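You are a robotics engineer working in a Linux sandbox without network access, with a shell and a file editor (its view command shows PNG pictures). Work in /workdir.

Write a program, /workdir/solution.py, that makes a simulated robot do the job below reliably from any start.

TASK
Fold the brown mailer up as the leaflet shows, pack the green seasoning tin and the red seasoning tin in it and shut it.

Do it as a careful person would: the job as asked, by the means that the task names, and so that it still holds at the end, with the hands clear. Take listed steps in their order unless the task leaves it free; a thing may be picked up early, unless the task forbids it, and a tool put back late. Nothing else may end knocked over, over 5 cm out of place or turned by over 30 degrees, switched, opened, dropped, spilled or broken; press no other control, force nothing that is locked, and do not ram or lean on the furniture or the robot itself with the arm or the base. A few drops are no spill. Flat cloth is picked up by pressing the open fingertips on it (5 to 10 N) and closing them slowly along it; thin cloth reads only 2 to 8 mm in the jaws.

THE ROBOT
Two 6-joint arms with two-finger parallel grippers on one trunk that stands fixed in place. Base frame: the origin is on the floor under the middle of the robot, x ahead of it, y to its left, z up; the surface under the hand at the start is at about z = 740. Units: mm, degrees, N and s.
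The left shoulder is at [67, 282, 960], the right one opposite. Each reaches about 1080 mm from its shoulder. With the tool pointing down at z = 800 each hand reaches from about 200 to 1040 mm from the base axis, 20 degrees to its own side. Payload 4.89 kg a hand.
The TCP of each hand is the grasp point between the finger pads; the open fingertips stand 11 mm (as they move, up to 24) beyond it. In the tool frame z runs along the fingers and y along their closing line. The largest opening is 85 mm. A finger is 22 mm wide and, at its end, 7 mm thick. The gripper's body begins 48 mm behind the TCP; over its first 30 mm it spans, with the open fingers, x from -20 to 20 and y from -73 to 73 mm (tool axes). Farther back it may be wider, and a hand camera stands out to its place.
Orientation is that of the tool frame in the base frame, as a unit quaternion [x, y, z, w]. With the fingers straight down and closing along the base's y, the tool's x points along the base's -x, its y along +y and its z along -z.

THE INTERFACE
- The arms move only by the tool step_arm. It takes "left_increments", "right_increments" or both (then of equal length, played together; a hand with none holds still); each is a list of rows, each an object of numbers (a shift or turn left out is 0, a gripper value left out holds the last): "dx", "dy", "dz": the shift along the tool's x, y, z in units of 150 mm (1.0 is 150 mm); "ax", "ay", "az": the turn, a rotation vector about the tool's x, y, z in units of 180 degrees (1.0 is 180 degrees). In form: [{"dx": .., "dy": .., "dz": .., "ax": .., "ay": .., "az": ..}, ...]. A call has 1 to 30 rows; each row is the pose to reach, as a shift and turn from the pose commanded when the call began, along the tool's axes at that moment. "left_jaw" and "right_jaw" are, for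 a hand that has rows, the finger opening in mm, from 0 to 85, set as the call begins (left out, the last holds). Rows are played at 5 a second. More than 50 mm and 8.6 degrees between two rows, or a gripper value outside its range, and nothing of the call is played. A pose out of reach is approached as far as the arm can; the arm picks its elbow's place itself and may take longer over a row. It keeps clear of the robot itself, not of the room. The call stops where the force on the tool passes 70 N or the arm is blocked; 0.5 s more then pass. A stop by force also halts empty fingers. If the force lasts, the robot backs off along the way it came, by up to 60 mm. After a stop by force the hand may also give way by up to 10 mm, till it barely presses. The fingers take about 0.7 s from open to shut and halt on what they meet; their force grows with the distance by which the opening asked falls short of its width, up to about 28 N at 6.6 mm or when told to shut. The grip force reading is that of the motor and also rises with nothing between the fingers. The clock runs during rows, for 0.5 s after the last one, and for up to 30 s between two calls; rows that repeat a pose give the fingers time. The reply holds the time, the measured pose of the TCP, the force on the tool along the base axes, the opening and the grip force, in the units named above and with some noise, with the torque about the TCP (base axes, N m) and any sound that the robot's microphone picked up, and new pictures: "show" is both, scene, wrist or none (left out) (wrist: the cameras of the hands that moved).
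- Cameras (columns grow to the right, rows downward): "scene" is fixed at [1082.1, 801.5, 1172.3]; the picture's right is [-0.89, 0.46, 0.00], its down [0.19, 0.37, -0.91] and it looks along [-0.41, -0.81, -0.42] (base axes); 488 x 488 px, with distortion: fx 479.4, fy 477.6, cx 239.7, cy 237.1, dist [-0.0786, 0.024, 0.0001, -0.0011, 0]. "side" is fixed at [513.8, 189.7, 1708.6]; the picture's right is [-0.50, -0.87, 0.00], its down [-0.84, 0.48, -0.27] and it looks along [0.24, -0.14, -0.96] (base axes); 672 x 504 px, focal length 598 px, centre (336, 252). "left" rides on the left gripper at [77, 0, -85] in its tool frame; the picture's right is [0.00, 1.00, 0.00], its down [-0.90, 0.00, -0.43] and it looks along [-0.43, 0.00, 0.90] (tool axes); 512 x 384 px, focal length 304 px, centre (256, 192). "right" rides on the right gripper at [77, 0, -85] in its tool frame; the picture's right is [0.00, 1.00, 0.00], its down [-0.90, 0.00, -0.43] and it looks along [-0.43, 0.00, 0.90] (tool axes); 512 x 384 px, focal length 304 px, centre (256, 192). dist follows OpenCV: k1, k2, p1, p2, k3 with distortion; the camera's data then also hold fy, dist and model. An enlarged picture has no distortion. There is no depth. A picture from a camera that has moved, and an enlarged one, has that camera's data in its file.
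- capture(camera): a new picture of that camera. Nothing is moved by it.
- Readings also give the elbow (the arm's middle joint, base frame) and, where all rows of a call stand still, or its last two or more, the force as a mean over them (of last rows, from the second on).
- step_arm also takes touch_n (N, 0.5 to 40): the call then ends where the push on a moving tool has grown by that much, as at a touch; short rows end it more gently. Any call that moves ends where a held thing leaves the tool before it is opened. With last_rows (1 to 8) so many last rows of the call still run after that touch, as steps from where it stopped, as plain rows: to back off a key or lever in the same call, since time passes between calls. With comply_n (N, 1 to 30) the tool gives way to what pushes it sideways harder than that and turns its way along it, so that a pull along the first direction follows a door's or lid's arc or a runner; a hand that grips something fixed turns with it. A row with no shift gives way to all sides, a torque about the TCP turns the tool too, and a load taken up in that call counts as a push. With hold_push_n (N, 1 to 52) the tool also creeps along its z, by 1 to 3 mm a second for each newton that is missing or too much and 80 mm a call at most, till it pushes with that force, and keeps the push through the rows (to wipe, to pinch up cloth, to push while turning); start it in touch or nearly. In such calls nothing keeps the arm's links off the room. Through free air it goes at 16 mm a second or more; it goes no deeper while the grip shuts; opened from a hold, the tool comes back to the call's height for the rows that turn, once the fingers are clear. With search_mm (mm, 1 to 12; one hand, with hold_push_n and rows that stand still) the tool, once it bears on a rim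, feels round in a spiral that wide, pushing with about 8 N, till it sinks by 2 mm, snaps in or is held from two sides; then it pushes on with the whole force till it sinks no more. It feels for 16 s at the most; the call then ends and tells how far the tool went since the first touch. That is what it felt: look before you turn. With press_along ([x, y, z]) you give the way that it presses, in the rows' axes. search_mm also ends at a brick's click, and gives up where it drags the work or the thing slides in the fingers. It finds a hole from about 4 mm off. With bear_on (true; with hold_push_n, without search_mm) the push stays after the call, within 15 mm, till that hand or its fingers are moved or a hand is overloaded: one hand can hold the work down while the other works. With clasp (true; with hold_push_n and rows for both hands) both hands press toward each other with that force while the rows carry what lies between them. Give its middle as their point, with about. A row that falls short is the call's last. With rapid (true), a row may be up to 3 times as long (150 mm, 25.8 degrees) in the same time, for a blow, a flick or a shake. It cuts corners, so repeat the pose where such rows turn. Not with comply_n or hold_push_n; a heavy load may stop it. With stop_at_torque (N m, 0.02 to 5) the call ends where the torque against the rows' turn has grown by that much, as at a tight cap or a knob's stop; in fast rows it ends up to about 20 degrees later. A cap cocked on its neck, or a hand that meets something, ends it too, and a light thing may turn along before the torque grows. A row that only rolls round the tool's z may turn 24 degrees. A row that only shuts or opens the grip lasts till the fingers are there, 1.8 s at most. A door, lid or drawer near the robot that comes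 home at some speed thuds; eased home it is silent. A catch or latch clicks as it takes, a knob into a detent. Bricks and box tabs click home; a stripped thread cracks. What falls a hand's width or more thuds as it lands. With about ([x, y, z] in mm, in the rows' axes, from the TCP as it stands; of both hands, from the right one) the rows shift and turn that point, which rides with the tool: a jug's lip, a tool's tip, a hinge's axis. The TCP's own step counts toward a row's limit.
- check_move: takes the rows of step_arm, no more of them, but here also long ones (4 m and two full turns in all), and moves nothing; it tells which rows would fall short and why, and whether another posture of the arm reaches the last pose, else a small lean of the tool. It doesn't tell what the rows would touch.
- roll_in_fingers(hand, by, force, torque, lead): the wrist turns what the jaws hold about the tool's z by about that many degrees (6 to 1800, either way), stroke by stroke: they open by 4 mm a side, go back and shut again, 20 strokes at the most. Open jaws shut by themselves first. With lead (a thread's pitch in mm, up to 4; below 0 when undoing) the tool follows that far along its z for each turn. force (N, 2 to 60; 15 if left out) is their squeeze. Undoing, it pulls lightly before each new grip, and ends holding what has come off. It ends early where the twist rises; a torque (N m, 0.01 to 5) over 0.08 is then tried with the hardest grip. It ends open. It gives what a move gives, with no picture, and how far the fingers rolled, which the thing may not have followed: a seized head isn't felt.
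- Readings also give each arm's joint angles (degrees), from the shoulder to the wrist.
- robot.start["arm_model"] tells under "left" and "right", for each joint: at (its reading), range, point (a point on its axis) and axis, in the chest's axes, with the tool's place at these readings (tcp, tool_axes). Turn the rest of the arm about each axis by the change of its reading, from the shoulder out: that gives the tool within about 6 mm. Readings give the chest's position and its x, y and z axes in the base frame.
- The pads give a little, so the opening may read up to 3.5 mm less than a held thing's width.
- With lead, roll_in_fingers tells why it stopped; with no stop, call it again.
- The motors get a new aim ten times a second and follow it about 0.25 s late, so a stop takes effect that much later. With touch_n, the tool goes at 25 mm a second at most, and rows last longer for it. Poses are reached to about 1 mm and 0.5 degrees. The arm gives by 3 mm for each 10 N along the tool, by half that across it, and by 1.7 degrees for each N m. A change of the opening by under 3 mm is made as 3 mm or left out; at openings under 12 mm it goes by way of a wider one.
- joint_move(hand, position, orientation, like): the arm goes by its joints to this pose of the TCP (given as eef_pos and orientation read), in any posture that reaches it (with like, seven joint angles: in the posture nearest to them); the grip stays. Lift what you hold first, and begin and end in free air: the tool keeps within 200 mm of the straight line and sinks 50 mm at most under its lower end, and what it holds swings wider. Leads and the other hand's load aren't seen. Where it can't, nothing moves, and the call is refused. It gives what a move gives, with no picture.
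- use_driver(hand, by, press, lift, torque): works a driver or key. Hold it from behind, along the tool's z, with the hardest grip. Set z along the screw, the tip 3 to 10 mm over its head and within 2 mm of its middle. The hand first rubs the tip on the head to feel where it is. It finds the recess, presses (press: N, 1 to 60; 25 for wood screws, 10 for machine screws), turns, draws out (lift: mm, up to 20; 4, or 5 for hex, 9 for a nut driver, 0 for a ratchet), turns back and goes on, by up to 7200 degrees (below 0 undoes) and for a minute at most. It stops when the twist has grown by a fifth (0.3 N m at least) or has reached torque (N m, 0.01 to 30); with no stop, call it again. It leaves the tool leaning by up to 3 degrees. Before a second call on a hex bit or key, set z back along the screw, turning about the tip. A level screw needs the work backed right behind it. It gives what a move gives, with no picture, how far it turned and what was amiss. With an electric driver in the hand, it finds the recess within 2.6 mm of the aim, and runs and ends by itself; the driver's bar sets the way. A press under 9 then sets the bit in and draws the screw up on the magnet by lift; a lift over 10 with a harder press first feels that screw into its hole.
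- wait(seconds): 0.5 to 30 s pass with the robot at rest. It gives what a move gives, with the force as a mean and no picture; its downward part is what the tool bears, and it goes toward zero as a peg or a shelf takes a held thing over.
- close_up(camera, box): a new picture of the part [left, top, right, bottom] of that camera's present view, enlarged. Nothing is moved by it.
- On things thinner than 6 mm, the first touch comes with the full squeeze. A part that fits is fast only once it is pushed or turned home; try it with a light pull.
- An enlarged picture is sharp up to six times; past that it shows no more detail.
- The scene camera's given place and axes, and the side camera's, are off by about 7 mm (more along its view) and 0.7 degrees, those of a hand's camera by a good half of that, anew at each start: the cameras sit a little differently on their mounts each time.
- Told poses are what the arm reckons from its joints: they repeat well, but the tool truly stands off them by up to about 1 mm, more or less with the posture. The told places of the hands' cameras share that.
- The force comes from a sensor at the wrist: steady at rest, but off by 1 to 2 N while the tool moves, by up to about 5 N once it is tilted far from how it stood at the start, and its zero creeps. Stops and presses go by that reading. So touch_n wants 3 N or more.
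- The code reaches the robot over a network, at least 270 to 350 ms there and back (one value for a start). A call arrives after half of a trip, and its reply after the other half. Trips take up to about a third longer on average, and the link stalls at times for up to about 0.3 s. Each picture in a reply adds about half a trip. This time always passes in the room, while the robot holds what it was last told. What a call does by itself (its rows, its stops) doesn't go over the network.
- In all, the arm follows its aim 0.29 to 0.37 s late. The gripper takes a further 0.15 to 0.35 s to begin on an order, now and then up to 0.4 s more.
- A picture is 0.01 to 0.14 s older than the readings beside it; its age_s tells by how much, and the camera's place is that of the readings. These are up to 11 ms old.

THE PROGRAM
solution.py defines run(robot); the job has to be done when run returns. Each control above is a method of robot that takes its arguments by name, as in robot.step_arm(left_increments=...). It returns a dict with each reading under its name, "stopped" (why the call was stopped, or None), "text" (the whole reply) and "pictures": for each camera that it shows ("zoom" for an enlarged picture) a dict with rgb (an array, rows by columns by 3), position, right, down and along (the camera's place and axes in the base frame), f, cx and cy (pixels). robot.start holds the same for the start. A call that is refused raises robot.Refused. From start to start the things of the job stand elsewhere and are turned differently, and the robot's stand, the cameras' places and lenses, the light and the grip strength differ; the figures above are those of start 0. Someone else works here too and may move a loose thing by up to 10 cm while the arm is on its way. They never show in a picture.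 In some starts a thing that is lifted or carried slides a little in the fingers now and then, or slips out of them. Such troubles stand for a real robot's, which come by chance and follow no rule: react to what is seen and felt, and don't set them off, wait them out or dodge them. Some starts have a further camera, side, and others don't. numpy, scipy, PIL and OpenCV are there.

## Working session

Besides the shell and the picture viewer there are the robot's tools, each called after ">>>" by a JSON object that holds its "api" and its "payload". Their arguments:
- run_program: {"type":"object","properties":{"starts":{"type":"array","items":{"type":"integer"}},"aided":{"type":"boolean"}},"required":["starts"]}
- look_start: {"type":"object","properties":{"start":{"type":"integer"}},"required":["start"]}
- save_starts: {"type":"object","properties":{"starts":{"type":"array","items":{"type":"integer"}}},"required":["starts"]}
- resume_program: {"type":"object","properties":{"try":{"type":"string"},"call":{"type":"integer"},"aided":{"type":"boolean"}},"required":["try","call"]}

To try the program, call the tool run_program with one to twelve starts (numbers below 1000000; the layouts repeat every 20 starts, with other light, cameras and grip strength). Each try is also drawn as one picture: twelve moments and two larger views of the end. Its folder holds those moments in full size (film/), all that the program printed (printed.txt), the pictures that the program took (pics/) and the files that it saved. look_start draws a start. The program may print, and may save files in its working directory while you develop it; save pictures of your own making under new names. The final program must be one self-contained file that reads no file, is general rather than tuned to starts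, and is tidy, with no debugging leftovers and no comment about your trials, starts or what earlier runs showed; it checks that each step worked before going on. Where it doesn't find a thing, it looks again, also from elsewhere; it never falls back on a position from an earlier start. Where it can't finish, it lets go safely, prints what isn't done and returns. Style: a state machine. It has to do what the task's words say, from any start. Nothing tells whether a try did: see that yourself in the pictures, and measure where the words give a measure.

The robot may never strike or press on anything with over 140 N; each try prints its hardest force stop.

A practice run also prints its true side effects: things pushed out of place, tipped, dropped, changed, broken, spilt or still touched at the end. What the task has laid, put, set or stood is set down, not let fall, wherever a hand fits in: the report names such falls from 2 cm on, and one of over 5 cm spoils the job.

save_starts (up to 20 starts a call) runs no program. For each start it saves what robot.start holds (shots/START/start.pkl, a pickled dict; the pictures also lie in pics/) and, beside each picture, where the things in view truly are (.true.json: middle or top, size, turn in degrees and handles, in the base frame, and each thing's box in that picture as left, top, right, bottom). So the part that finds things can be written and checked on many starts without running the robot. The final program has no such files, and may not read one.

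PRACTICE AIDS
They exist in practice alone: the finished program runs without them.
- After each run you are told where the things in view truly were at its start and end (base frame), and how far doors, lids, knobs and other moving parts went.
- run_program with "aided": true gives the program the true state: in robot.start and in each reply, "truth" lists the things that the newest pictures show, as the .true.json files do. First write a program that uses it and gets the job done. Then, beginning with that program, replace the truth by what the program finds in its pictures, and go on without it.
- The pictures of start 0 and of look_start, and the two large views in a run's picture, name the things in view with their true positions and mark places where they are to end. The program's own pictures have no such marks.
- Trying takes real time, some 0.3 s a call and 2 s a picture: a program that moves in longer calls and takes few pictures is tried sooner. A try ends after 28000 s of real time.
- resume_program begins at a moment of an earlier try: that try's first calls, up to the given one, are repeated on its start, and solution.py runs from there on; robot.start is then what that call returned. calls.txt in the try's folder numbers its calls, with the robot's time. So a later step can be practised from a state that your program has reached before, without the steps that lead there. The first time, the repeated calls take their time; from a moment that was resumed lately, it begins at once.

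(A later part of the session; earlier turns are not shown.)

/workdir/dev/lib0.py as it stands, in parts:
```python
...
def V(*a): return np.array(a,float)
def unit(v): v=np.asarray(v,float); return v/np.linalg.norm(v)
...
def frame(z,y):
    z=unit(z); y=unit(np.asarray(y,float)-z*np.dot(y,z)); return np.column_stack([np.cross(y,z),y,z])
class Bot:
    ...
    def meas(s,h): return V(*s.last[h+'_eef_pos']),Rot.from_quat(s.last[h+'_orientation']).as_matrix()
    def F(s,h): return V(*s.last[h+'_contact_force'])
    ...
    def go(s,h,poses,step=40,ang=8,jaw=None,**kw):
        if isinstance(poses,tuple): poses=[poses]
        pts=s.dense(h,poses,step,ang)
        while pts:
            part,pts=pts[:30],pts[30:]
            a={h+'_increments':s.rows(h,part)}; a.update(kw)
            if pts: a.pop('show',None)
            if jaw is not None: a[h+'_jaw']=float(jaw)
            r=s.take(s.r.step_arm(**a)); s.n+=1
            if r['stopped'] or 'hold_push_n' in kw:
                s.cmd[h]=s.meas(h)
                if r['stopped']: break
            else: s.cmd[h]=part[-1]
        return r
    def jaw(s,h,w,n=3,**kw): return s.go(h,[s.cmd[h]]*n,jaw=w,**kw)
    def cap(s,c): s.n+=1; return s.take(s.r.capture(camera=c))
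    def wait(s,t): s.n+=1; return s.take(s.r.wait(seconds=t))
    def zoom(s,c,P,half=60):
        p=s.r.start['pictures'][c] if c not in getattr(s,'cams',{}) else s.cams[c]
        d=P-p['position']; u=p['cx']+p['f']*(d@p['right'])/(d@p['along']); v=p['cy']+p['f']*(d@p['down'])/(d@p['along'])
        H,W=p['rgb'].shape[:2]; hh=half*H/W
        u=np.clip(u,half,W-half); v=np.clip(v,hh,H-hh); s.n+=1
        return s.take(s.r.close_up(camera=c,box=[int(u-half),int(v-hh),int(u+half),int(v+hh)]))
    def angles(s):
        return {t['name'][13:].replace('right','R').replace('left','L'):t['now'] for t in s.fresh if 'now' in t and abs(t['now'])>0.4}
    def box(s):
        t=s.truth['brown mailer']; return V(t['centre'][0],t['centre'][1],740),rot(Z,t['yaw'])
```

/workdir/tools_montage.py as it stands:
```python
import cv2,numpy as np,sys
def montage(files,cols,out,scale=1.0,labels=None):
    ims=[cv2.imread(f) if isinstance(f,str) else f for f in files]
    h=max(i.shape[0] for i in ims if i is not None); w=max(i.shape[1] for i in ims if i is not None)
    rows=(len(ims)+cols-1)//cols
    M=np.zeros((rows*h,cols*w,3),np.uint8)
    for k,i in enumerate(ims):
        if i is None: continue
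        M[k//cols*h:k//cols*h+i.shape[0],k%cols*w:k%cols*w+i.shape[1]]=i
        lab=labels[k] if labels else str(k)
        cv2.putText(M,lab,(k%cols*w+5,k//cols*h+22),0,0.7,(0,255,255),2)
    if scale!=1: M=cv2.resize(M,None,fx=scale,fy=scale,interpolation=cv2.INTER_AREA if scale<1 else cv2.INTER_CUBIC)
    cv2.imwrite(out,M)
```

View /workdir/tmp/m.png

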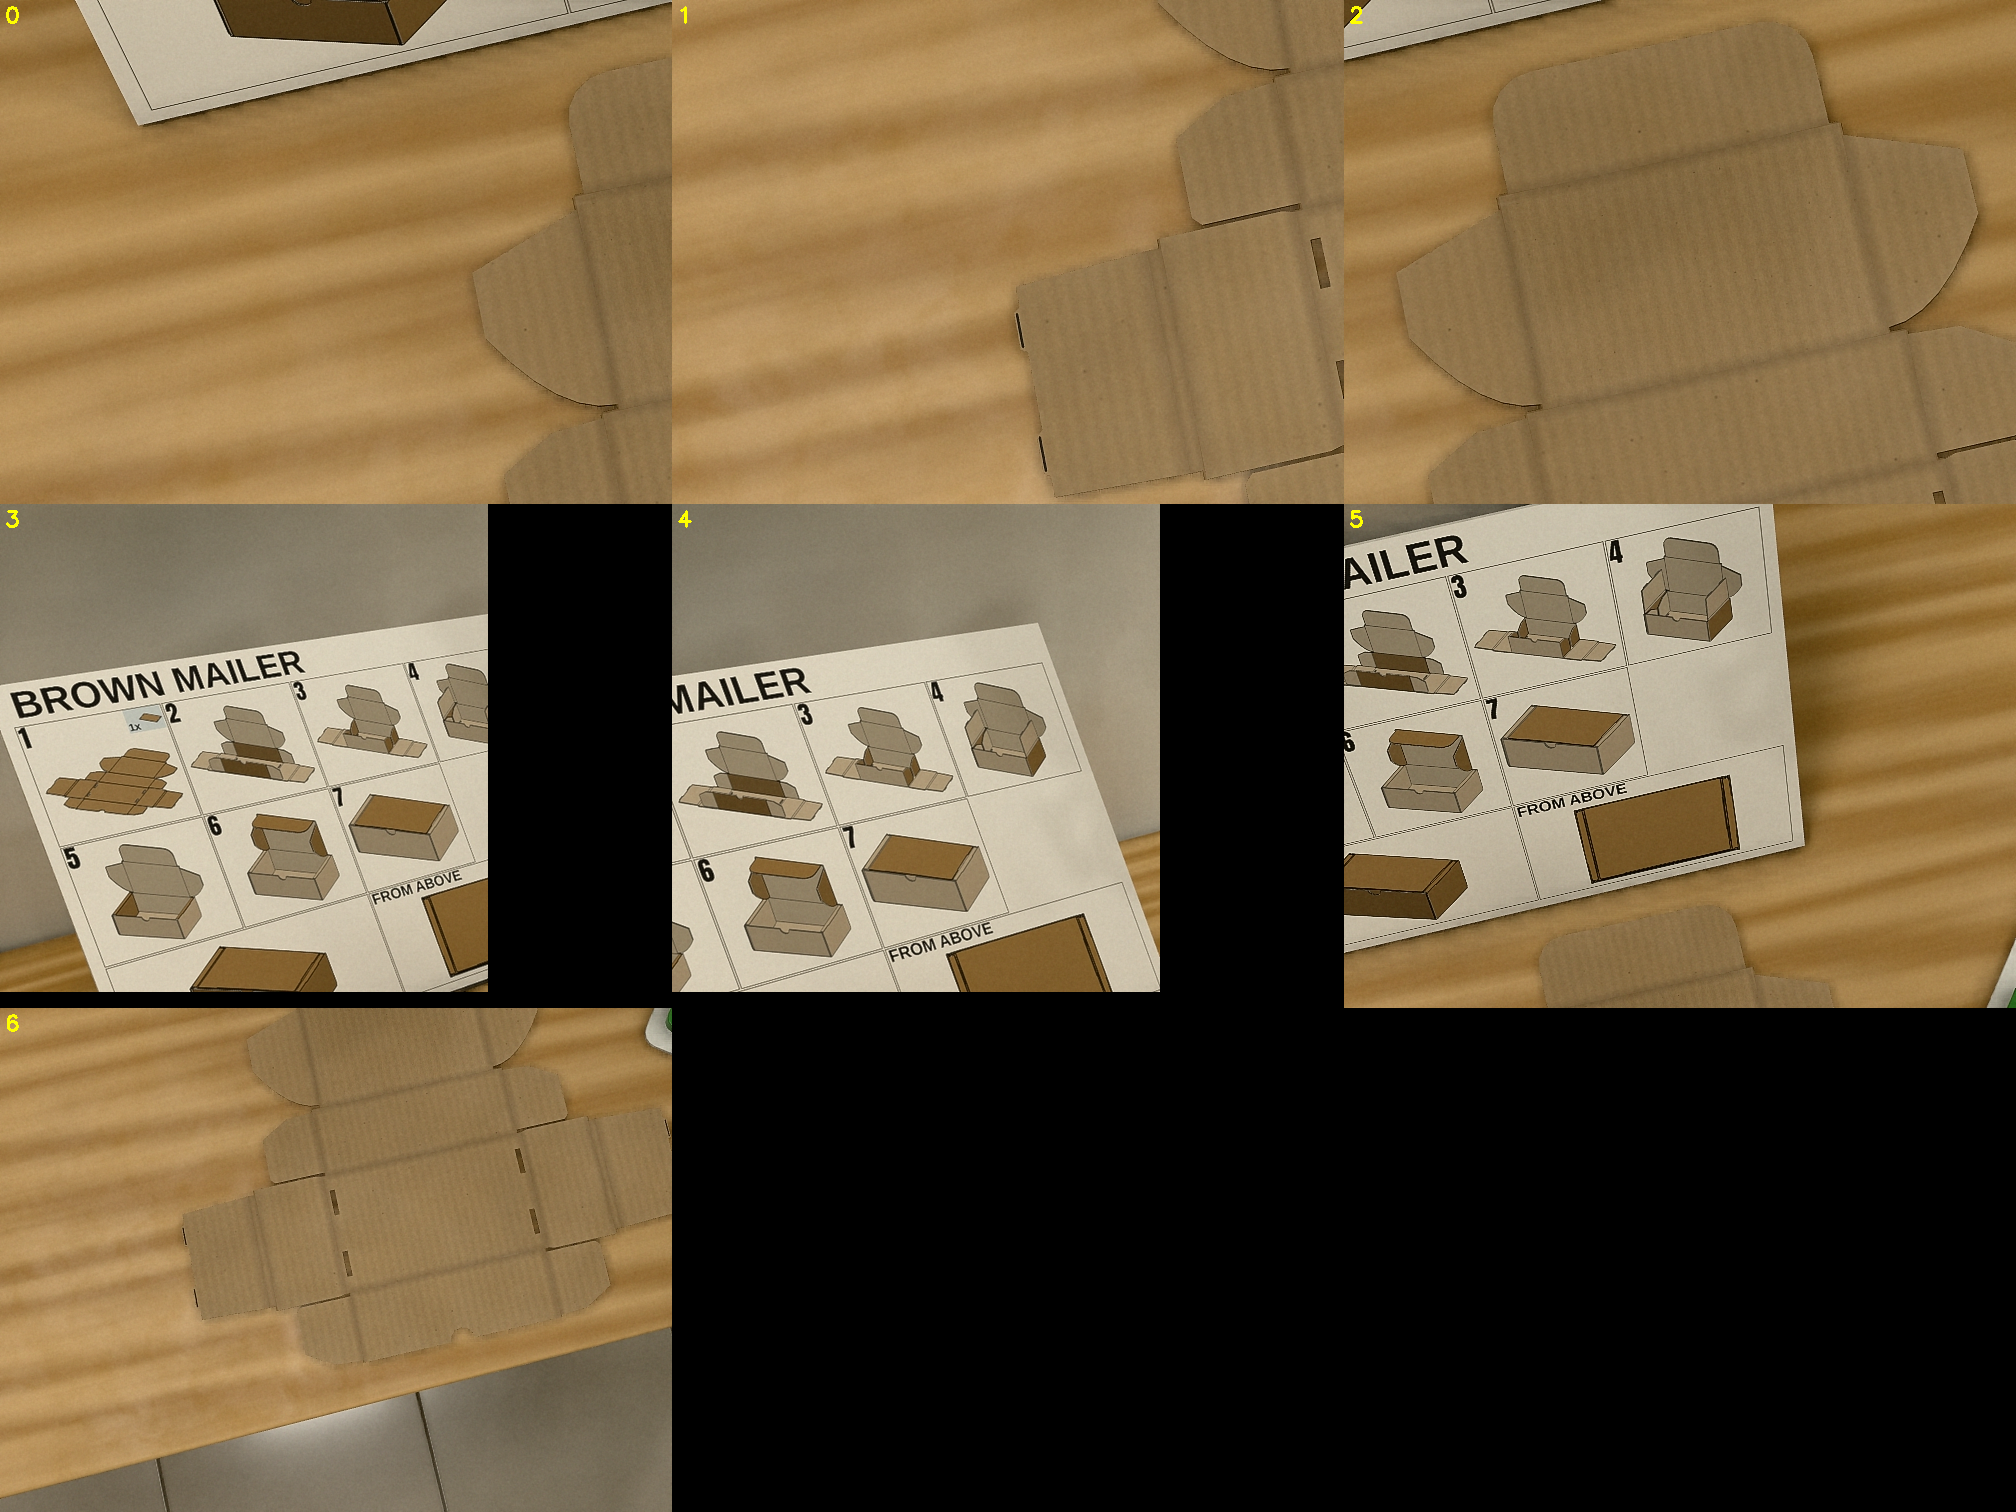

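View /workdir/runs/003_start11/film.png

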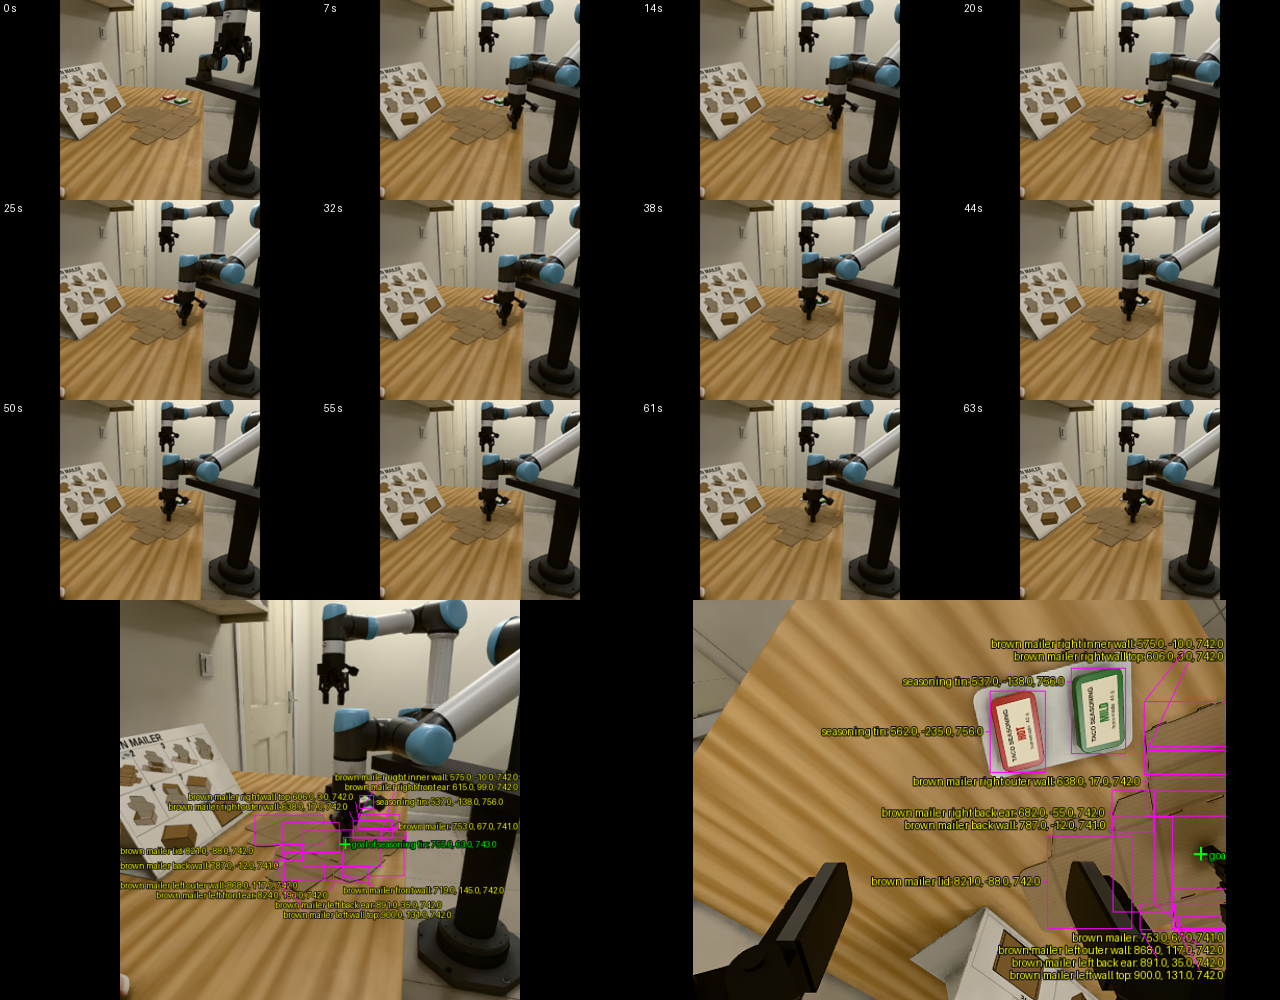

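```bash
cd /workdir; cat > v.py <<'E'
import sys,glob,os
from tools_montage import montage
run=sorted(glob.glob('runs/*'))[-1] if len(sys.argv)<2 or sys.argv[1]=='-' else sorted(glob.glob('runs/'+sys.argv[1]+'*'))[-1]
pat=sys.argv[2] if len(sys.argv)>2 else 'zoom'
cols=int(sys.argv[3]) if len(sys.argv)>3 else 4
sc=float(sys.argv[4]) if len(sys.argv)>4 else 0.7
f=sorted(glob.glob(run+'/pics/*'+pat+'*.png')+glob.glob(run+'/*'+pat+'*.png'))
if len(sys.argv)>5: f=eval('f['+sys.argv[5]+']')
if os.path.exists('tmp/m.png'): os.remove('tmp/m.png')
montage(f,min(cols,len(f)),'tmp/m.png',sc,[os.path.basename(x)[:-4] for x in f]); print(run,len(f))
E
cat > dev/e2.py <<'E'
def run(robot):
    b=Bot(robot); c,M=b.box()
    W=lambda x,y,z: c+M@V(x,y,z)
    tip=lambda P,R:(P-R[:,2]*24.2,R)
    Rr=M@frame(V(-0.5,-0.35,-0.8),V(0,-1,0))
    print(Rr[:,1])
    b.go('right',tip(W(30,30,100),Rr),jaw=0)
    b.go('right',tip(W(30,30,20),Rr))
    r=b.go('right',tip(W(30,30,0),Rr),step=2,touch_n=4); print(r['stopped'],b.meas('right')[0])
    p,R=b.cmd['right']; b.go('right',[(p-Z*5,R)]*3); print(b.F('right'))
    h='left'
    R=M@frame(-Z,-Y)
    b.go(h,tip(W(-40,-128,100),R),jaw=0)
    b.go(h,tip(W(-40,-128,0.7),R))
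    r=b.go(h,tip(W(-40,-115,0.7),R),step=1,touch_n=4); print(r['stopped'],M.T@(b.meas(h)[0]-c),M.T@b.F(h))
    y0=(M.T@(b.meas(h)[0]-c))[1]
    b.zoom('scene',W(0,0,60),70)
    rad=-54-(y0+7.5)-1.5
    for a in (0,2,5,10,20,30):
        t=np.radians(a)
        b.go(h,[tip(W(-40,-54-rad*np.cos(t)-7.5,0.7+rad*np.sin(t)),R)]*3,step=2)
        print(a,M.T@b.F(h),b.angles(),b.box()[0])
    b.zoom('scene',W(0,0,60),70)
    for a in (45,60,75,90,105,120):
        t=np.radians(a); r2=rad-4
        b.go(h,[tip(W(-40,-54-r2*np.cos(t)-7.5-3*np.sin(t),0.7+r2*np.sin(t)-4),R)]*3,step=4)
        print(a,M.T@b.F(h),b.angles(),b.box()[0])
        if a in (60,90,120):
            p,_=b.cmd[h]
            b.go(h,(p+M@V(0,-50,20),R)); b.wait(1); print('  rest',b.angles()); b.wait(10); print('  rest',b.angles())
            b.go(h,(p+M@V(0,-50,0),R))
    b.zoom('scene',W(0,0,60),70)
E
cat dev/lib0.py dev/e2.py > solution.py
```

```text
(no output)
```

>>> {"api": "run_program", "payload": {"starts": [11], "aided": true}}

```text
start 11: the program ran to its end; ended at 95 s after 34 calls; force stops 0; side effects: gift box is still touched; picture: runs/004_start11/film.png
truly, at the start (base frame, mm): brown mailer middle [760.0, 51.0, 741.0], turned -156.0 degrees; seasoning tin middle [537.0, -138.0, 756.0], turned -166.0 degrees; brown mailer inside top [762.0, 47.0, 743.0], turned -156.0 degrees; seasoning tin middle [562.0, -235.0, 756.0], turned -166.0 degrees; brown mailer front wall middle [726.0, 129.0, 741.0], turned to 0.0 degrees (shut 90.0, open 0.0); prep board middle [550.0, -187.0, 743.0], turned -166.0 degrees; brown mailer left front ear middle [831.0, 173.0, 741.0], turned to -0.0 degrees (shut 90.0, open 0.0); brown mailer right front ear middle [622.0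, 83.0, 741.0], turned to -0.0 degrees (shut 90.0, open 0.0); brown mailer left outer wall middle [875.0, 101.0, 741.0], turned to -0.0 degrees (shut 90.0, open 0.0); brown mailer right lid wing middle [731.0, -147.0, 741.0], turned to 0.0 degrees (shut 90.0, open 0.0); brown mailer right outer wall middle [645.0, 1.0, 741.0], turned to -0.0 degrees (shut 90.0, open 0.0); brown mailer left wall top middle [907.0, 115.0, 741.0], turned to 0.0 degrees (shut 90.0, open 0.0); brown mailer right wall top middle [613.0, -13.0, 741.0], turned to 0.0 degrees (shut 90.0, open 0.0); brown mailer right back ear middle [689.0, -72.0, 741.0], turned to 0.0 degrees (shut 90.0, open 0.0); brown mailer left inner wall middle [938.0, 128.0, 741.0], turned to 0.0 degrees (shut 90.0, open 0.0); brown mailer right inner wall middle [582.0, -27.0, 741.0], turned to 0.0 degrees (shut 90.0, open 0.0)
truly, at the end (base frame, mm): brown mailer middle [760.0, 51.0, 741.0], turned -157.0 degrees; seasoning tin middle [537.0, -138.0, 756.0], turned -166.0 degrees; brown mailer inside top [762.0, 47.0, 743.0], turned -157.0 degrees; seasoning tin middle [562.0, -235.0, 756.0], turned -166.0 degrees; brown mailer back wall middle [794.0, -28.0, 741.0], turned to -0.0 degrees (shut 90.0, open 0.0); brown mailer front wall middle [726.0, 129.0, 741.0], turned to -0.0 degrees (shut 90.0, open 0.0); brown mailer right back ear middle [689.0, -72.0, 742.0], turned to 0.0 degrees (shut 90.0, open 0.0); brown mailer right outer wall middle [645.0, 1.0, 742.0], turned to 0.0 degrees (shut 90.0, open 0.0); brown mailer left front ear middle [831.0, 173.0, 742.0], turned to 0.0 degrees (shut 90.0, open 0.0); brown mailer right wall top middle [613.0, -13.0, 742.0], turned to -0.0 degrees (shut 90.0, open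 0.0); brown mailer lid middle [828.0, -105.0, 741.0], turned to 0.0 degrees (shut 90.0, open 0.0); brown mailer left outer wall middle [875.0, 100.0, 741.0], turned to -0.0 degrees (shut 90.0, open 0.0); brown mailer right front ear middle [622.0, 83.0, 742.0], turned to 0.0 degrees (shut 90.0, open 0.0); brown mailer right lid wing middle [731.0, -147.0, 742.0], turned to 0.0 degrees (shut 90.0, open 0.0); brown mailer right inner wall middle [582.0, -27.0, 742.0], turned to -0.0 degrees (shut 90.0, open 0.0); brown mailer left wall top middle [907.0, 114.0, 741.0], turned to -0.0 degrees (shut 90.0, open 0.0)
truly, parts that move: brown mailer front wall turns from 90 (shut) to 0 (open) degrees: 0 at the start, 0 to 0 on the way, -0 at the end; brown mailer left front ear turns from 90 (shut) to 0 (open) degrees: -0 at the start, -0 to -0 on the way, 0 at the end; brown mailer right front ear turns from 90 (shut) to 0 (open) degrees: -0 at the start, -0 to -0 on the way, 0 at the end; brown mailer left outer wall turns from 90 (shut) to 0 (open) degrees: -0 at the start, -0 to -0 on the way, -0 at the end; brown mailer right lid wing turns from 90 (shut) to 0 (open) degrees: 0 at the start, 0 to 0 on the way, 0 at the end; brown mailer right outer wall turns from 90 (shut) to 0 (open) degrees: -0 at the start, -0 to -0 on the way, 0 at the end; brown mailer left wall top turns from 90 (shut) to 0 (open) degrees: 0 at the start, 0 to 0 on the way, -0 at the end; brown mailer right wall top turns from 90 (shut) to 0 (open) degrees: 0 at the start, 0 to 0 on the way, -0 at the end
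[-0.5  0.8  0.3]
stopped in row 8 (right hand): the force on the tool changed by as much as was asked; the commanded pose now lies on the row's line, as far along as the tool got [737.3  -1.8 768.5]
[-1.3 -1.4  9. ]
stopped in row 9 (left hand): the force on the tool changed by as much as was asked; the commanded pose now lies on the row's line, as far along as the tool got [ -40.2 -120.9   26.7] [0.4 0.5 3.7]
0 [-0.8 -2.9  6.3] {} [760.  51. 740.]
2 [ 0.4 -1.7  4.8] {} [760.  51. 740.]
5 [ 0.1 -0.2 -0.1] {} [760.  51. 740.]
10 [ 0.5 -0.1 -0.3] {} [760.  51. 740.]
20 [ 0.4 -0.8  0. ] {} [760.  51. 740.]
30 [ 0.3 -0.3  0. ] {} [760.  51. 740.]
45 [ 0.2 -0.5  0.4] {} [760.  51. 740.]
60 [ 0.3 -0.3 -0.4] {} [760.  51. 740.]
  rest {}
  rest {}
75 [-0.  -1.1  0.1] {} [760.  51. 740.]
90 [ 0.2 -0.4 -0.1] {} [760.  51. 740.]
  rest {}
  rest {}
105 [ 0.1 -0.6  0.6] {} [760.  51. 740.]
120 [-0.3 -1.1  0.5] {} [760.  51. 740.]
  rest {}
  rest {}
```

```bash
cd /workdir; python3 v.py - zoom 3 1
```

```text
runs/004_start11 3
```

View /workdir/tmp/m.png

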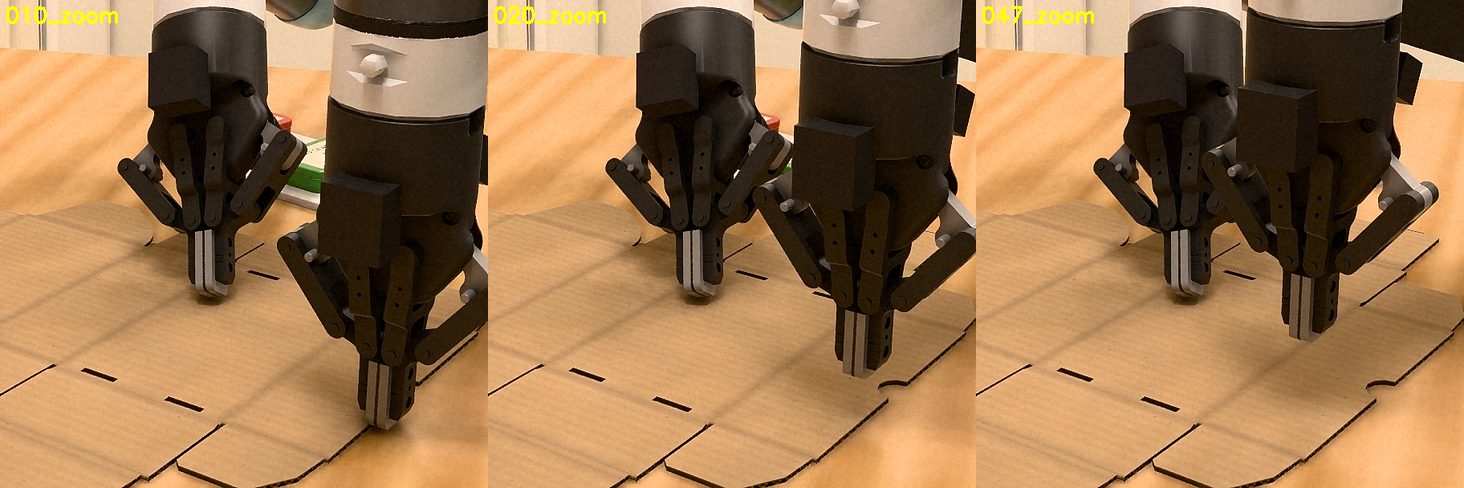

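```bash
cd /workdir; cat > dev/e3.py <<'E'
def run(robot):
    b=Bot(robot); c,M=b.box()
    W=lambda x,y,z: c+M@V(x,y,z)
    tip=lambda P,R,L=24.2:(P-R[:,2]*L,R)
    # portraits of the left hand
    sc=robot.start['pictures']['scene']; d=sc['along'].copy(); d[2]=0; d=unit(d); e=np.cross(Z,d)
    P=sc['position']+sc['along']*520; print(P)
    for y,j in ((e,0),(e,40),(d,40)):
        y=y if y[1]>-0.3 else -y
        b.go('left',(P,frame(-Z,y)),jaw=j); b.zoom('scene',P-Z*5,25)
        b.zoom('scene',P+Z*90,130)
    Rr=M@frame(V(-0.5,-0.35,-0.8),V(0,-1,0))
    b.go('right',tip(W(30,30,100),Rr),jaw=0)
    b.go('right',tip(W(30,30,20),Rr))
    r=b.go('right',tip(W(30,30,0),Rr),step=2,touch_n=4)
    p,R=b.cmd['right']; b.go('right',[(p-Z*9,R)]*3); print(b.F('right'))
    h='left'
    for name,R,j,off in (('outer',M@frame(-Z,-Y),0,-7),('side',M@frame(-Z,-X),0,-11),('pad',M@frame(V(0,0.15,-1),-Y),40,20)):
        b.go(h,tip(W(-40,-117+off-4,60),R),jaw=j)
        b.go(h,tip(W(-40,-117+off-4,15),R))
        r=b.go(h,tip(W(-40,-117+off-4,-5),R),step=1,touch_n=3)
        p,_=b.cmd[h]; print(name,M.T@(p-c))
        for k in range(0,10):
            b.go(h,[(p+M@V(0,k,-0.5),R)]*3)
            print(k,M.T@(b.meas(h)[0]-c),M.T@b.F(h),b.angles())
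        for k in (2,4,6,8,12):
            b.go(h,[(p+M@V(0,9,k),R)]*3,step=1)
            print('up',k,M.T@(b.meas(h)[0]-c),M.T@b.F(h),b.angles())
        b.zoom('scene',W(-40,-117,10),20)
        b.go(h,(p+M@V(0,0,12),R))
        b.go(h,(p+M@V(0,0,60),R))
E
cat dev/lib0.py dev/e3.py > solution.py
```

```text
(no output)
```

>>> {"api": "run_program", "payload": {"starts": [11], "aided": true}}

```text
start 11: the program ran to its end; ended at 135 s after 76 calls; force stops 0; side effects: gift box is still touched; picture: runs/005_start11/film.png
truly, at the start (base frame, mm): brown mailer middle [760.0, 51.0, 741.0], turned -156.0 degrees; seasoning tin middle [537.0, -138.0, 756.0], turned -166.0 degrees; brown mailer inside top [762.0, 47.0, 743.0], turned -156.0 degrees; seasoning tin middle [562.0, -235.0, 756.0], turned -166.0 degrees; brown mailer front wall middle [726.0, 129.0, 741.0], turned to 0.0 degrees (shut 90.0, open 0.0); prep board middle [550.0, -187.0, 743.0], turned -166.0 degrees; brown mailer left front ear middle [831.0, 173.0, 741.0], turned to -0.0 degrees (shut 90.0, open 0.0); brown mailer right front ear middle [622.0, 83.0, 741.0], turned to -0.0 degrees (shut 90.0, open 0.0); brown mailer left outer wall middle [875.0, 101.0, 741.0], turned to -0.0 degrees (shut 90.0, open 0.0); brown mailer right lid wing middle [731.0, -147.0, 741.0], turned to 0.0 degrees (shut 90.0, open 0.0); brown mailer right outer wall middle [645.0, 1.0, 741.0], turned to -0.0 degrees (shut 90.0, open 0.0); brown mailer left wall top middle [907.0, 115.0, 741.0], turned to 0.0 degrees (shut 90.0, open 0.0); brown mailer right wall top middle [613.0, -13.0, 741.0], turned to 0.0 degrees (shut 90.0, open 0.0); brown mailer right back ear middle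 [689.0, -72.0, 741.0], turned to 0.0 degrees (shut 90.0, open 0.0); brown mailer left inner wall middle [938.0, 128.0, 741.0], turned to 0.0 degrees (shut 90.0, open 0.0); brown mailer right inner wall middle [582.0, -27.0, 741.0], turned to 0.0 degrees (shut 90.0, open 0.0)
truly, at the end (base frame, mm): brown mailer middle [762.0, 47.0, 741.0], turned -158.0 degrees; seasoning tin middle [537.0, -138.0, 756.0], turned -166.0 degrees; brown mailer inside top [763.0, 43.0, 743.0], turned -158.0 degrees; seasoning tin middle [562.0, -235.0, 756.0], turned -166.0 degrees; brown mailer back wall middle [794.0, -32.0, 741.0], turned to -0.0 degrees (shut 90.0, open 0.0); brown mailer right back ear middle [689.0, -74.0, 742.0], turned to 0.0 degrees (shut 90.0, open 0.0); brown mailer right outer wall middle [646.0, -1.0, 742.0], turned to 0.0 degrees (shut 90.0, open 0.0); brown mailer front wall middle [729.0, 126.0, 742.0], turned to 0.2 degrees (shut 90.0, open 0.0); brown mailer left front ear middle [835.0, 168.0, 742.0], turned to 0.0 degrees (shut 90.0, open 0.0); brown mailer right wall top middle [614.0, -14.0, 742.0], turned to -0.0 degrees (shut 90.0, open 0.0); brown mailer right front ear middle [625.0, 81.0, 742.0], turned to 0.0 degrees (shut 90.0, open 0.0); brown mailer lid middle [826.0, -110.0, 741.0], turned to 0.0 degrees (shut 90.0, open 0.0); brown mailer right lid wing middle [729.0, -150.0, 742.0], turned to 0.0 degrees (shut 90.0, open 0.0); brown mailer right inner wall middle [582.0, -27.0, 742.0], turned to -0.0 degrees (shut 90.0, open 0.0); brown mailer left outer wall middle [878.0, 94.0, 742.0], turned to 0.0 degrees (shut 90.0, open 0.0); brown mailer left back ear middle [899.0, 12.0, 742.0], turned to 0.0 degrees (shut 90.0, open 0.0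)
truly, parts that move: brown mailer front wall turns from 90 (shut) to 0 (open) degrees: 0 at the start, 0 to 0.2 on the way, 0.2 at the end; brown mailer left front ear turns from 90 (shut) to 0 (open) degrees: -0 at the start, -0 to -0 on the way, 0 at the end; brown mailer right front ear turns from 90 (shut) to 0 (open) degrees: -0 at the start, -0 to -0 on the way, 0 at the end; brown mailer left outer wall turns from 90 (shut) to 0 (open) degrees: -0 at the start, -0 to -0 on the way, 0 at the end; brown mailer right lid wing turns from 90 (shut) to 0 (open) degrees: 0 at the start, 0 to 0 on the way, 0 at the end; brown mailer right outer wall turns from 90 (shut) to 0 (open) degrees: -0 at the start, -0 to -0 on the way, 0 at the end; brown mailer left wall top turns from 90 (shut) to 0 (open) degrees: 0 at the start, 0 to 0 on the way, -0 at the end; brown mailer right wall top turns from 90 (shut) to 0 (open) degrees: 0 at the start, 0 to 0 on the way, -0 at the end
[948.4 251.9 953.7]
[-2.5 -1.7 17. ]
outer [ -31.3 -141.8   24.1]
0 [ -31.4 -141.7   24.1] [ 0.1 -0.8  2.9] {}
1 [ -31.1 -140.9   24.3] [-0.3 -0.9  3.2] {}
2 [ -31.3 -140.2   24.3] [-0.6 -2.   3.3] {}
3 [ -31.  -139.5   24.2] [-0.4 -1.9  3.1] {}
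4 [ -31.1 -138.6   24.2] [-0.2 -2.1  3.1] {}
5 [ -31.1 -137.9   24.2] [ 0.1 -2.2  3. ] {}
6 [ -31.4 -136.    24.2] [ 0.7 -2.1  3.3] {}
7 [ -31.5 -135.1   24.3] [-0.  -2.5  2.9] {}
8 [ -31.3 -134.2   24.3] [-0.2 -2.1  3.2] {}
9 [ -31.3 -133.5   24.3] [-0.5 -2.5  3.4] {}
up 2 [ -31.6 -132.5   25.8] [ 0.  -0.2  0.3] {}
up 4 [ -31.5 -132.4   27.9] [ 0.4 -0.1  0.4] {}
up 6 [ -31.3 -132.5   30.1] [ 0.1 -0.3  0.2] {}
up 8 [ -31.7 -132.5   32.2] [-0.  -0.3  0. ] {}
up 12 [ -31.4 -132.7   35.5] [-0.2 -0.5 -0.1] {}
side [ -39.6 -132.3   24.2]
0 [ -39.8 -132.1   24.2] [ 0.7 -0.1  2.8] {}
1 [ -40.3 -131.9   24.3] [ 1.5 -2.1  3.3] {}
2 [ -40.3 -130.8   24. ] [ 0.4 -2.7  3.3] {}
3 [ -40.3 -129.9   24.3] [ 0.5 -2.5  3.3] {}
4 [ -40.2 -128.4   24.2] [ 0.  -2.4  3.3] {}
5 [ -40.3 -127.9   24.2] [-0.1 -2.5  3.8] {}
6 [ -40.3 -127.4   24.2] [-0.6 -3.6  3.9] {}
7 [ -40.2 -126.2   24.2] [ 0.4 -3.6  4.2] {}
8 [ -40.3 -125.6   24.2] [-0.5 -3.7  4.1] {}
9 [ -40.  -124.    24.2] [-0.4 -3.6  4.1] {}
up 2 [ -39.9 -123.    26.4] [ 0.1 -0.   0.2] {}
up 4 [ -39.8 -122.9   28.7] [0.  0.  0.6] {}
up 6 [ -39.8 -123.1   30.4] [ 0.4 -0.4  0. ] {}
up 8 [ -39.9 -123.1   32.5] [ 0.1 -0.6  0.2] {}
up 12 [ -39.6 -123.2   35.7] [-0.  -0.3  0.1] {}
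pad [ -40.6 -104.1   26.1]
0 [ -40.5 -104.    26.1] [ 0.3 -0.7  2.5] {}
1 [ -40.5 -104.    26. ] [-0.  -0.5  3.3] {}
2 [ -40.3 -103.3   26.2] [ 0.2 -2.3  3.4] {}
3 [ -40.4 -101.6   26.3] [ 0.4 -0.9  0.8] {}
4 [ -40.2 -100.    26.1] [ 0.1 -0.7  0.5] {}
5 [ -40.2 -100.    26.1] [ 0.1 -0.7  0.2] {}
6 [-40.  -98.4  26.3] [-0.  -1.   0.5] {}
7 [-40.6 -98.   26.1] [ 0.1 -0.9  0.2] {}
8 [-40.2 -96.4  26.1] [-0.  -1.1  0.6] {}
9 [-39.9 -95.1  26.3] [-0.2 -1.6  0.7] {}
up 2 [-40.  -95.3  28. ] [-0.1 -0.9  0.1] {}
up 4 [-39.9 -95.2  30.4] [ 0.  -0.7  0. ] {}
up 6 [-40.1 -95.   32.3] [ 0.3 -0.9  0. ] {}
up 8 [-40.  -95.   34.2] [ 0.4 -1.   0.2] {}
up 12 [-40.9 -95.8  38.4] [ 0.2 -0.4  0.5] {}
```

```bash
cd /workdir; python3 v.py - zoom 5 0.8; head -22 $(ls -d runs/* | tail -1)/printed.txt
```

```text
runs/005_start11 9
[948.4 251.9 953.7]
[-2.5 -1.7 17. ]
outer [ -31.3 -141.8   24.1]
0 [ -31.4 -141.7   24.1] [ 0.1 -0.8  2.9] {}
1 [ -31.1 -140.9   24.3] [-0.3 -0.9  3.2] {}
2 [ -31.3 -140.2   24.3] [-0.6 -2.   3.3] {}
3 [ -31.  -139.5   24.2] [-0.4 -1.9  3.1] {}
4 [ -31.1 -138.6   24.2] [-0.2 -2.1  3.1] {}
5 [ -31.1 -137.9   24.2] [ 0.1 -2.2  3. ] {}
6 [ -31.4 -136.    24.2] [ 0.7 -2.1  3.3] {}
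7 [ -31.5 -135.1   24.3] [-0.  -2.5  2.9] {}
8 [ -31.3 -134.2   24.3] [-0.2 -2.1  3.2] {}
9 [ -31.3 -133.5   24.3] [-0.5 -2.5  3.4] {}
up 2 [ -31.6 -132.5   25.8] [ 0.  -0.2  0.3] {}
up 4 [ -31.5 -132.4   27.9] [ 0.4 -0.1  0.4] {}
up 6 [ -31.3 -132.5   30.1] [ 0.1 -0.3  0.2] {}
up 8 [ -31.7 -132.5   32.2] [-0.  -0.3  0. ] {}
up 12 [ -31.4 -132.7   35.5] [-0.2 -0.5 -0.1] {}
side [ -39.6 -132.3   24.2]
0 [ -39.8 -132.1   24.2] [ 0.7 -0.1  2.8] {}
1 [ -40.3 -131.9   24.3] [ 1.5 -2.1  3.3] {}
2 [ -40.3 -130.8   24. ] [ 0.4 -2.7  3.3] {}
```

View /workdir/tmp/m.png

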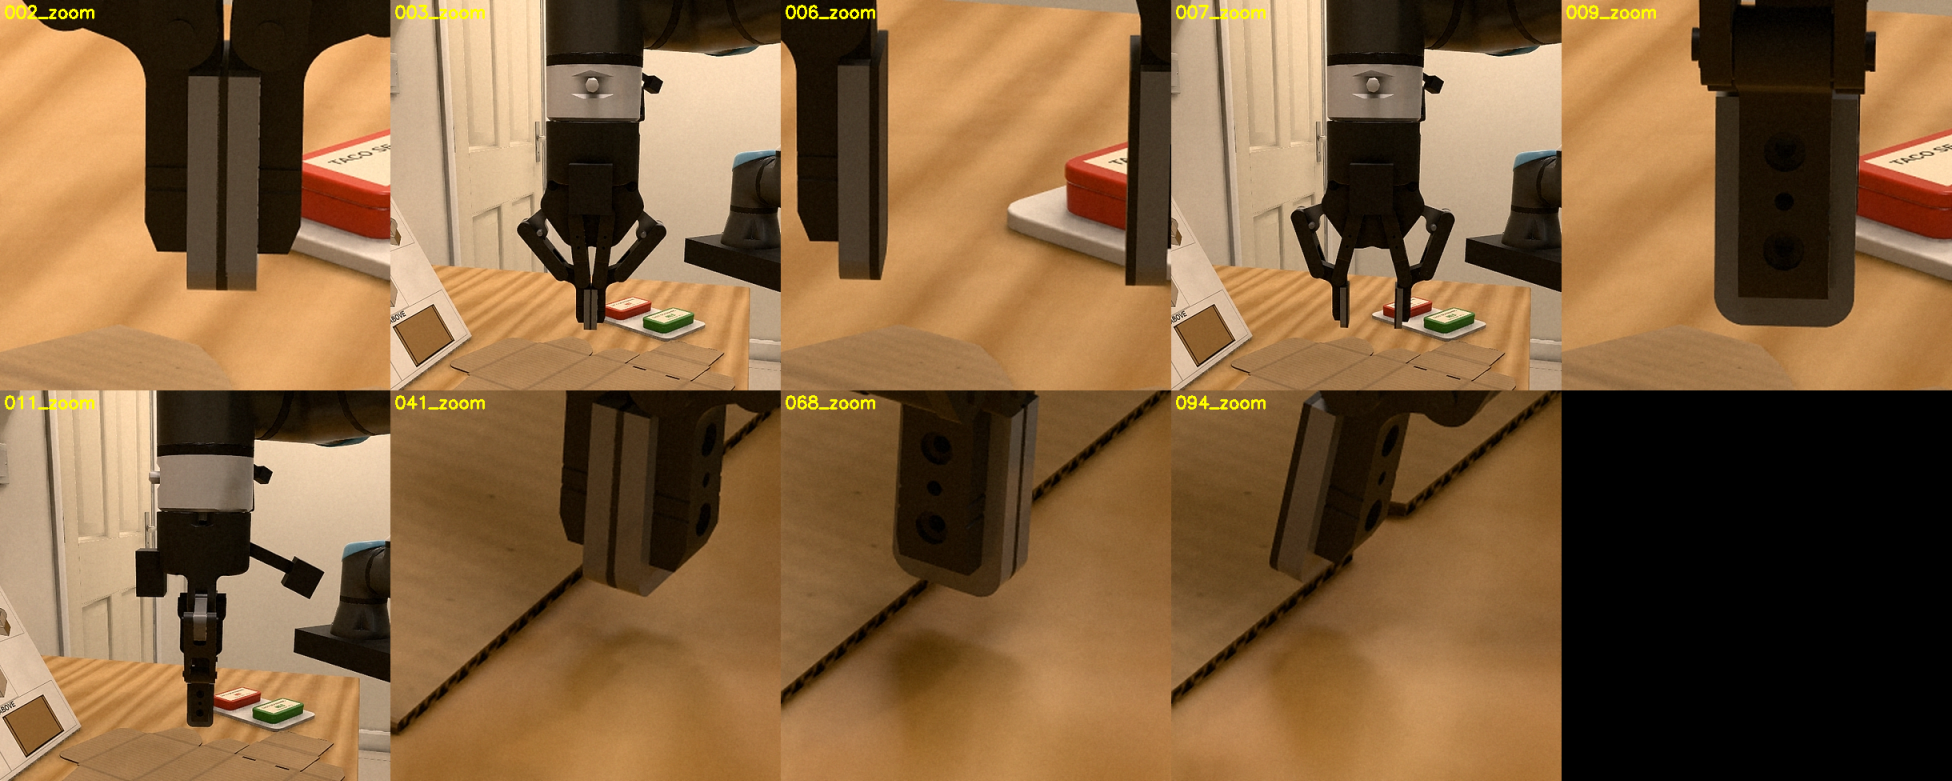

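```bash
cd /workdir; python3 - <<'E'
s=open('dev/lib0.py').read()
s=s.replace("""            else: s.cmd[h]=part[-1]
""","""            else:
                s.cmd[h]=part[-1]
                p,R=s.meas(h); e=np.linalg.norm(p-part[-1][0]); ea=np.degrees(Rot.from_matrix(R.T@part[-1][1]).magnitude())
                extra=[l for l in r['text'].split('\\n') if not l.startswith(('clock','left_','right_','chest','left joints','right joints'))]
                if extra or (e>2.5 and np.linalg.norm(s.F(h))<4): print('!!',s.n,h,round(e,1),round(ea,1),extra)
""")
open('dev/lib0.py','w').write(s)
E
cat > dev/e4.py <<'E'
def run(robot):
    b=Bot(robot); c,M=b.box()
    W=lambda x,y,z: c+M@V(x,y,z)
    tip=lambda P,R,L=24.2:(P-R[:,2]*L,R)
    Rr=M@frame(V(-0.3,-0.6,-0.8),V(-1,0,0))
    b.go('right',tip(W(35,30,100),Rr),jaw=0)
    b.go('right',tip(W(35,30,20),Rr))
    r=b.go('right',tip(W(35,30,0),Rr),step=2,touch_n=4)
    p,R=b.cmd['right']; b.go('right',[(p-Z*9,R)]*3); print(b.F('right'))
    h='left'
    R=M@frame(V(0,0.15,-1),-Y); off=20
    b.go(h,tip(W(35,-117+off-8,60),R),jaw=40)
    b.go(h,tip(W(35,-117+off-8,15),R))
    r=b.go(h,tip(W(35,-117+off-8,-5),R),step=1,touch_n=3)
    p,_=b.cmd[h]; print(M.T@(p-c))
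    for k in range(2,14):
        b.go(h,[(p+M@V(0,k,0.4),R)]*3)
        F=M.T@b.F(h)
        print(k,M.T@(b.meas(h)[0]-c),F,b.angles())
        if F[1]<-6: break
    p,_=b.cmd[h]
    for a in (2,4,6,10,15,20,30,40,50):
        t=np.radians(a)
        b.go(h,[(p+M@V(0,63*(1-np.cos(t)),63*np.sin(t)),R)]*3,step=2)
        print('up',a,M.T@(b.meas(h)[0]-c),M.T@b.F(h),b.angles())
    b.zoom('scene',W(0,-90,30),50)
    b.jaw(h,85)
    print(b.angles())
    b.zoom('scene',W(0,-90,30),50)
E
cat dev/lib0.py dev/e4.py > solution.py
```

```text
(no output)
```

>>> {"api": "run_program", "payload": {"starts": [11], "aided": true}}

```text
start 11: the program ran to its end; ended at 59 s after 31 calls; force stops 0; side effects: gift box is still touched; picture: runs/006_start11/film.png
truly, at the start (base frame, mm): brown mailer middle [760.0, 51.0, 741.0], turned -156.0 degrees; seasoning tin middle [537.0, -138.0, 756.0], turned -166.0 degrees; brown mailer inside top [762.0, 47.0, 743.0], turned -156.0 degrees; seasoning tin middle [562.0, -235.0, 756.0], turned -166.0 degrees; brown mailer front wall middle [726.0, 129.0, 741.0], turned to 0.0 degrees (shut 90.0, open 0.0); prep board middle [550.0, -187.0, 743.0], turned -166.0 degrees; brown mailer left front ear middle [831.0, 173.0, 741.0], turned to -0.0 degrees (shut 90.0, open 0.0); brown mailer right front ear middle [622.0, 83.0, 741.0], turned to -0.0 degrees (shut 90.0, open 0.0); brown mailer left outer wall middle [875.0, 101.0, 741.0], turned to -0.0 degrees (shut 90.0, open 0.0); brown mailer right lid wing middle [731.0, -147.0, 741.0], turned to 0.0 degrees (shut 90.0, open 0.0); brown mailer right outer wall middle [645.0, 1.0, 741.0], turned to -0.0 degrees (shut 90.0, open 0.0); brown mailer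 left wall top middle [907.0, 115.0, 741.0], turned to 0.0 degrees (shut 90.0, open 0.0); brown mailer right wall top middle [613.0, -13.0, 741.0], turned to 0.0 degrees (shut 90.0, open 0.0); brown mailer right back ear middle [689.0, -72.0, 741.0], turned to 0.0 degrees (shut 90.0, open 0.0); brown mailer left inner wall middle [938.0, 128.0, 741.0], turned to 0.0 degrees (shut 90.0, open 0.0); brown mailer right inner wall middle [582.0, -27.0, 741.0], turned to 0.0 degrees (shut 90.0, open 0.0)
truly, at the end (base frame, mm): brown mailer middle [760.0, 51.0, 741.0], turned -156.0 degrees; seasoning tin middle [537.0, -138.0, 756.0], turned -166.0 degrees; brown mailer inside top [762.0, 47.0, 743.0], turned -156.0 degrees; seasoning tin middle [562.0, -235.0, 756.0], turned -166.0 degrees; brown mailer back wall middle [794.0, -28.0, 741.0], turned to 0.0 degrees (shut 90.0, open 0.0); brown mailer front wall middle [726.0, 129.0, 741.0], turned to -0.0 degrees (shut 90.0, open 0.0); brown mailer right back ear middle [690.0, -72.0, 742.0], turned to 0.0 degrees (shut 90.0, open 0.0); brown mailer right outer wall middle [646.0, 1.0, 741.0], turned to 0.0 degrees (shut 90.0, open 0.0); brown mailer right front ear middle [622.0, 82.0, 742.0], turned to 0.0 degrees (shut 90.0, open 0.0); brown mailer right wall top middle [614.0, -13.0, 741.0], turned to -0.0 degrees (shut 90.0, open 0.0); brown mailer lid middle [828.0, -105.0, 741.0], turned to -0.0 degrees (shut 90.0, open 0.0); brown mailer right lid wing middle [731.0, -147.0, 742.0], turned to 0.0 degrees (shut 90.0, open 0.0); brown mailer right inner wall middle [582.0, -27.0, 741.0], turned to 0.0 degrees (shut 90.0, open 0.0); brown mailer left back ear middle [898.0, 19.0, 742.0], turned to 0.0 degrees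 (shut 90.0, open 0.0); brown mailer left front ear middle [831.0, 173.0, 742.0], turned to 0.0 degrees (shut 90.0, open 0.0); brown mailer left outer wall middle [875.0, 101.0, 741.0], turned to -0.0 degrees (shut 90.0, open 0.0)
truly, parts that move: brown mailer front wall turns from 90 (shut) to 0 (open) degrees: 0 at the start, 0 to 0 on the way, -0 at the end; brown mailer left front ear turns from 90 (shut) to 0 (open) degrees: -0 at the start, -0 to -0 on the way, 0 at the end; brown mailer right front ear turns from 90 (shut) to 0 (open) degrees: -0 at the start, -0 to -0 on the way, 0 at the end; brown mailer left outer wall turns from 90 (shut) to 0 (open) degrees: -0 at the start, -0 to -0 on the way, -0 at the end; brown mailer right lid wing turns from 90 (shut) to 0 (open) degrees: 0 at the start, 0 to 0 on the way, 0 at the end; brown mailer right outer wall turns from 90 (shut) to 0 (open) degrees: -0 at the start, -0 to -0 on the way, 0 at the end; brown mailer left wall top turns from 90 (shut) to 0 (open) degrees: 0 at the start, 0 to 0 on the way, 0 at the end; brown mailer right wall top turns from 90 (shut) to 0 (open) degrees: 0 at the start, 0 to 0 on the way, -0 at the end
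[-3.2 -1.7 18.3]
[  35.  -108.9   26.2]
2 [  33.6 -107.1   26.1] [-0.2 -0.4  0.6] {}
3 [  33.9 -106.    26.3] [-0.3 -0.7  0.7] {}
4 [  34.3 -104.4   26.3] [-0.  -0.5  0.3] {}
5 [  34.3 -104.4   26.4] [ 0.1 -0.8  0.5] {}
6 [  34.6 -103.2   26.3] [ 0.1 -0.7  0.5] {}
7 [  34.  -102.3   26.7] [ 0.2 -0.8  0.7] {}
8 [  34.4 -100.9   26.6] [ 0.1 -0.7  0.6] {}
9 [  33.6 -100.2   26.8] [ 0.1 -1.   0.9] {}
10 [ 34.1 -98.9  27.6] [-0.  -2.1  3.1] {}
11 [ 33.8 -98.4  28.4] [-0.2 -3.6  4.3] {}
12 [ 33.8 -97.9  28.4] [ 0.4 -4.5  5.2] {}
13 [ 33.8 -97.2  28.2] [ 0.3 -4.2  5.6] {}
up 2 [ 34.2 -96.2  28.8] [ 0.1 -1.1  1.5] {}
up 4 [ 34.1 -96.1  31.4] [-0.4 -1.   0.2] {}
up 6 [ 33.8 -95.4  33.2] [-0.1 -1.3 -0.2] {}
up 10 [ 34.5 -95.1  37.7] [-0.2 -0.9  0.4] {}
up 15 [ 34.  -94.2  42.6] [ 0.3 -0.7  0. ] {}
up 20 [ 34.  -92.2  48. ] [ 0.3 -0.8  0.2] {}
up 30 [ 34.6 -88.   57.8] [ 0.  -0.7  0.3] {}
up 40 [ 34.2 -81.   67.4] [ 0.1 -0.7  0.1] {}
up 50 [ 34.5 -73.7  75.2] [ 0.  -0.7  0. ] {}
{}
```

```bash
cd /workdir; python3 v.py - zoom 5 0.8
```

```text
runs/006_start11 2
```

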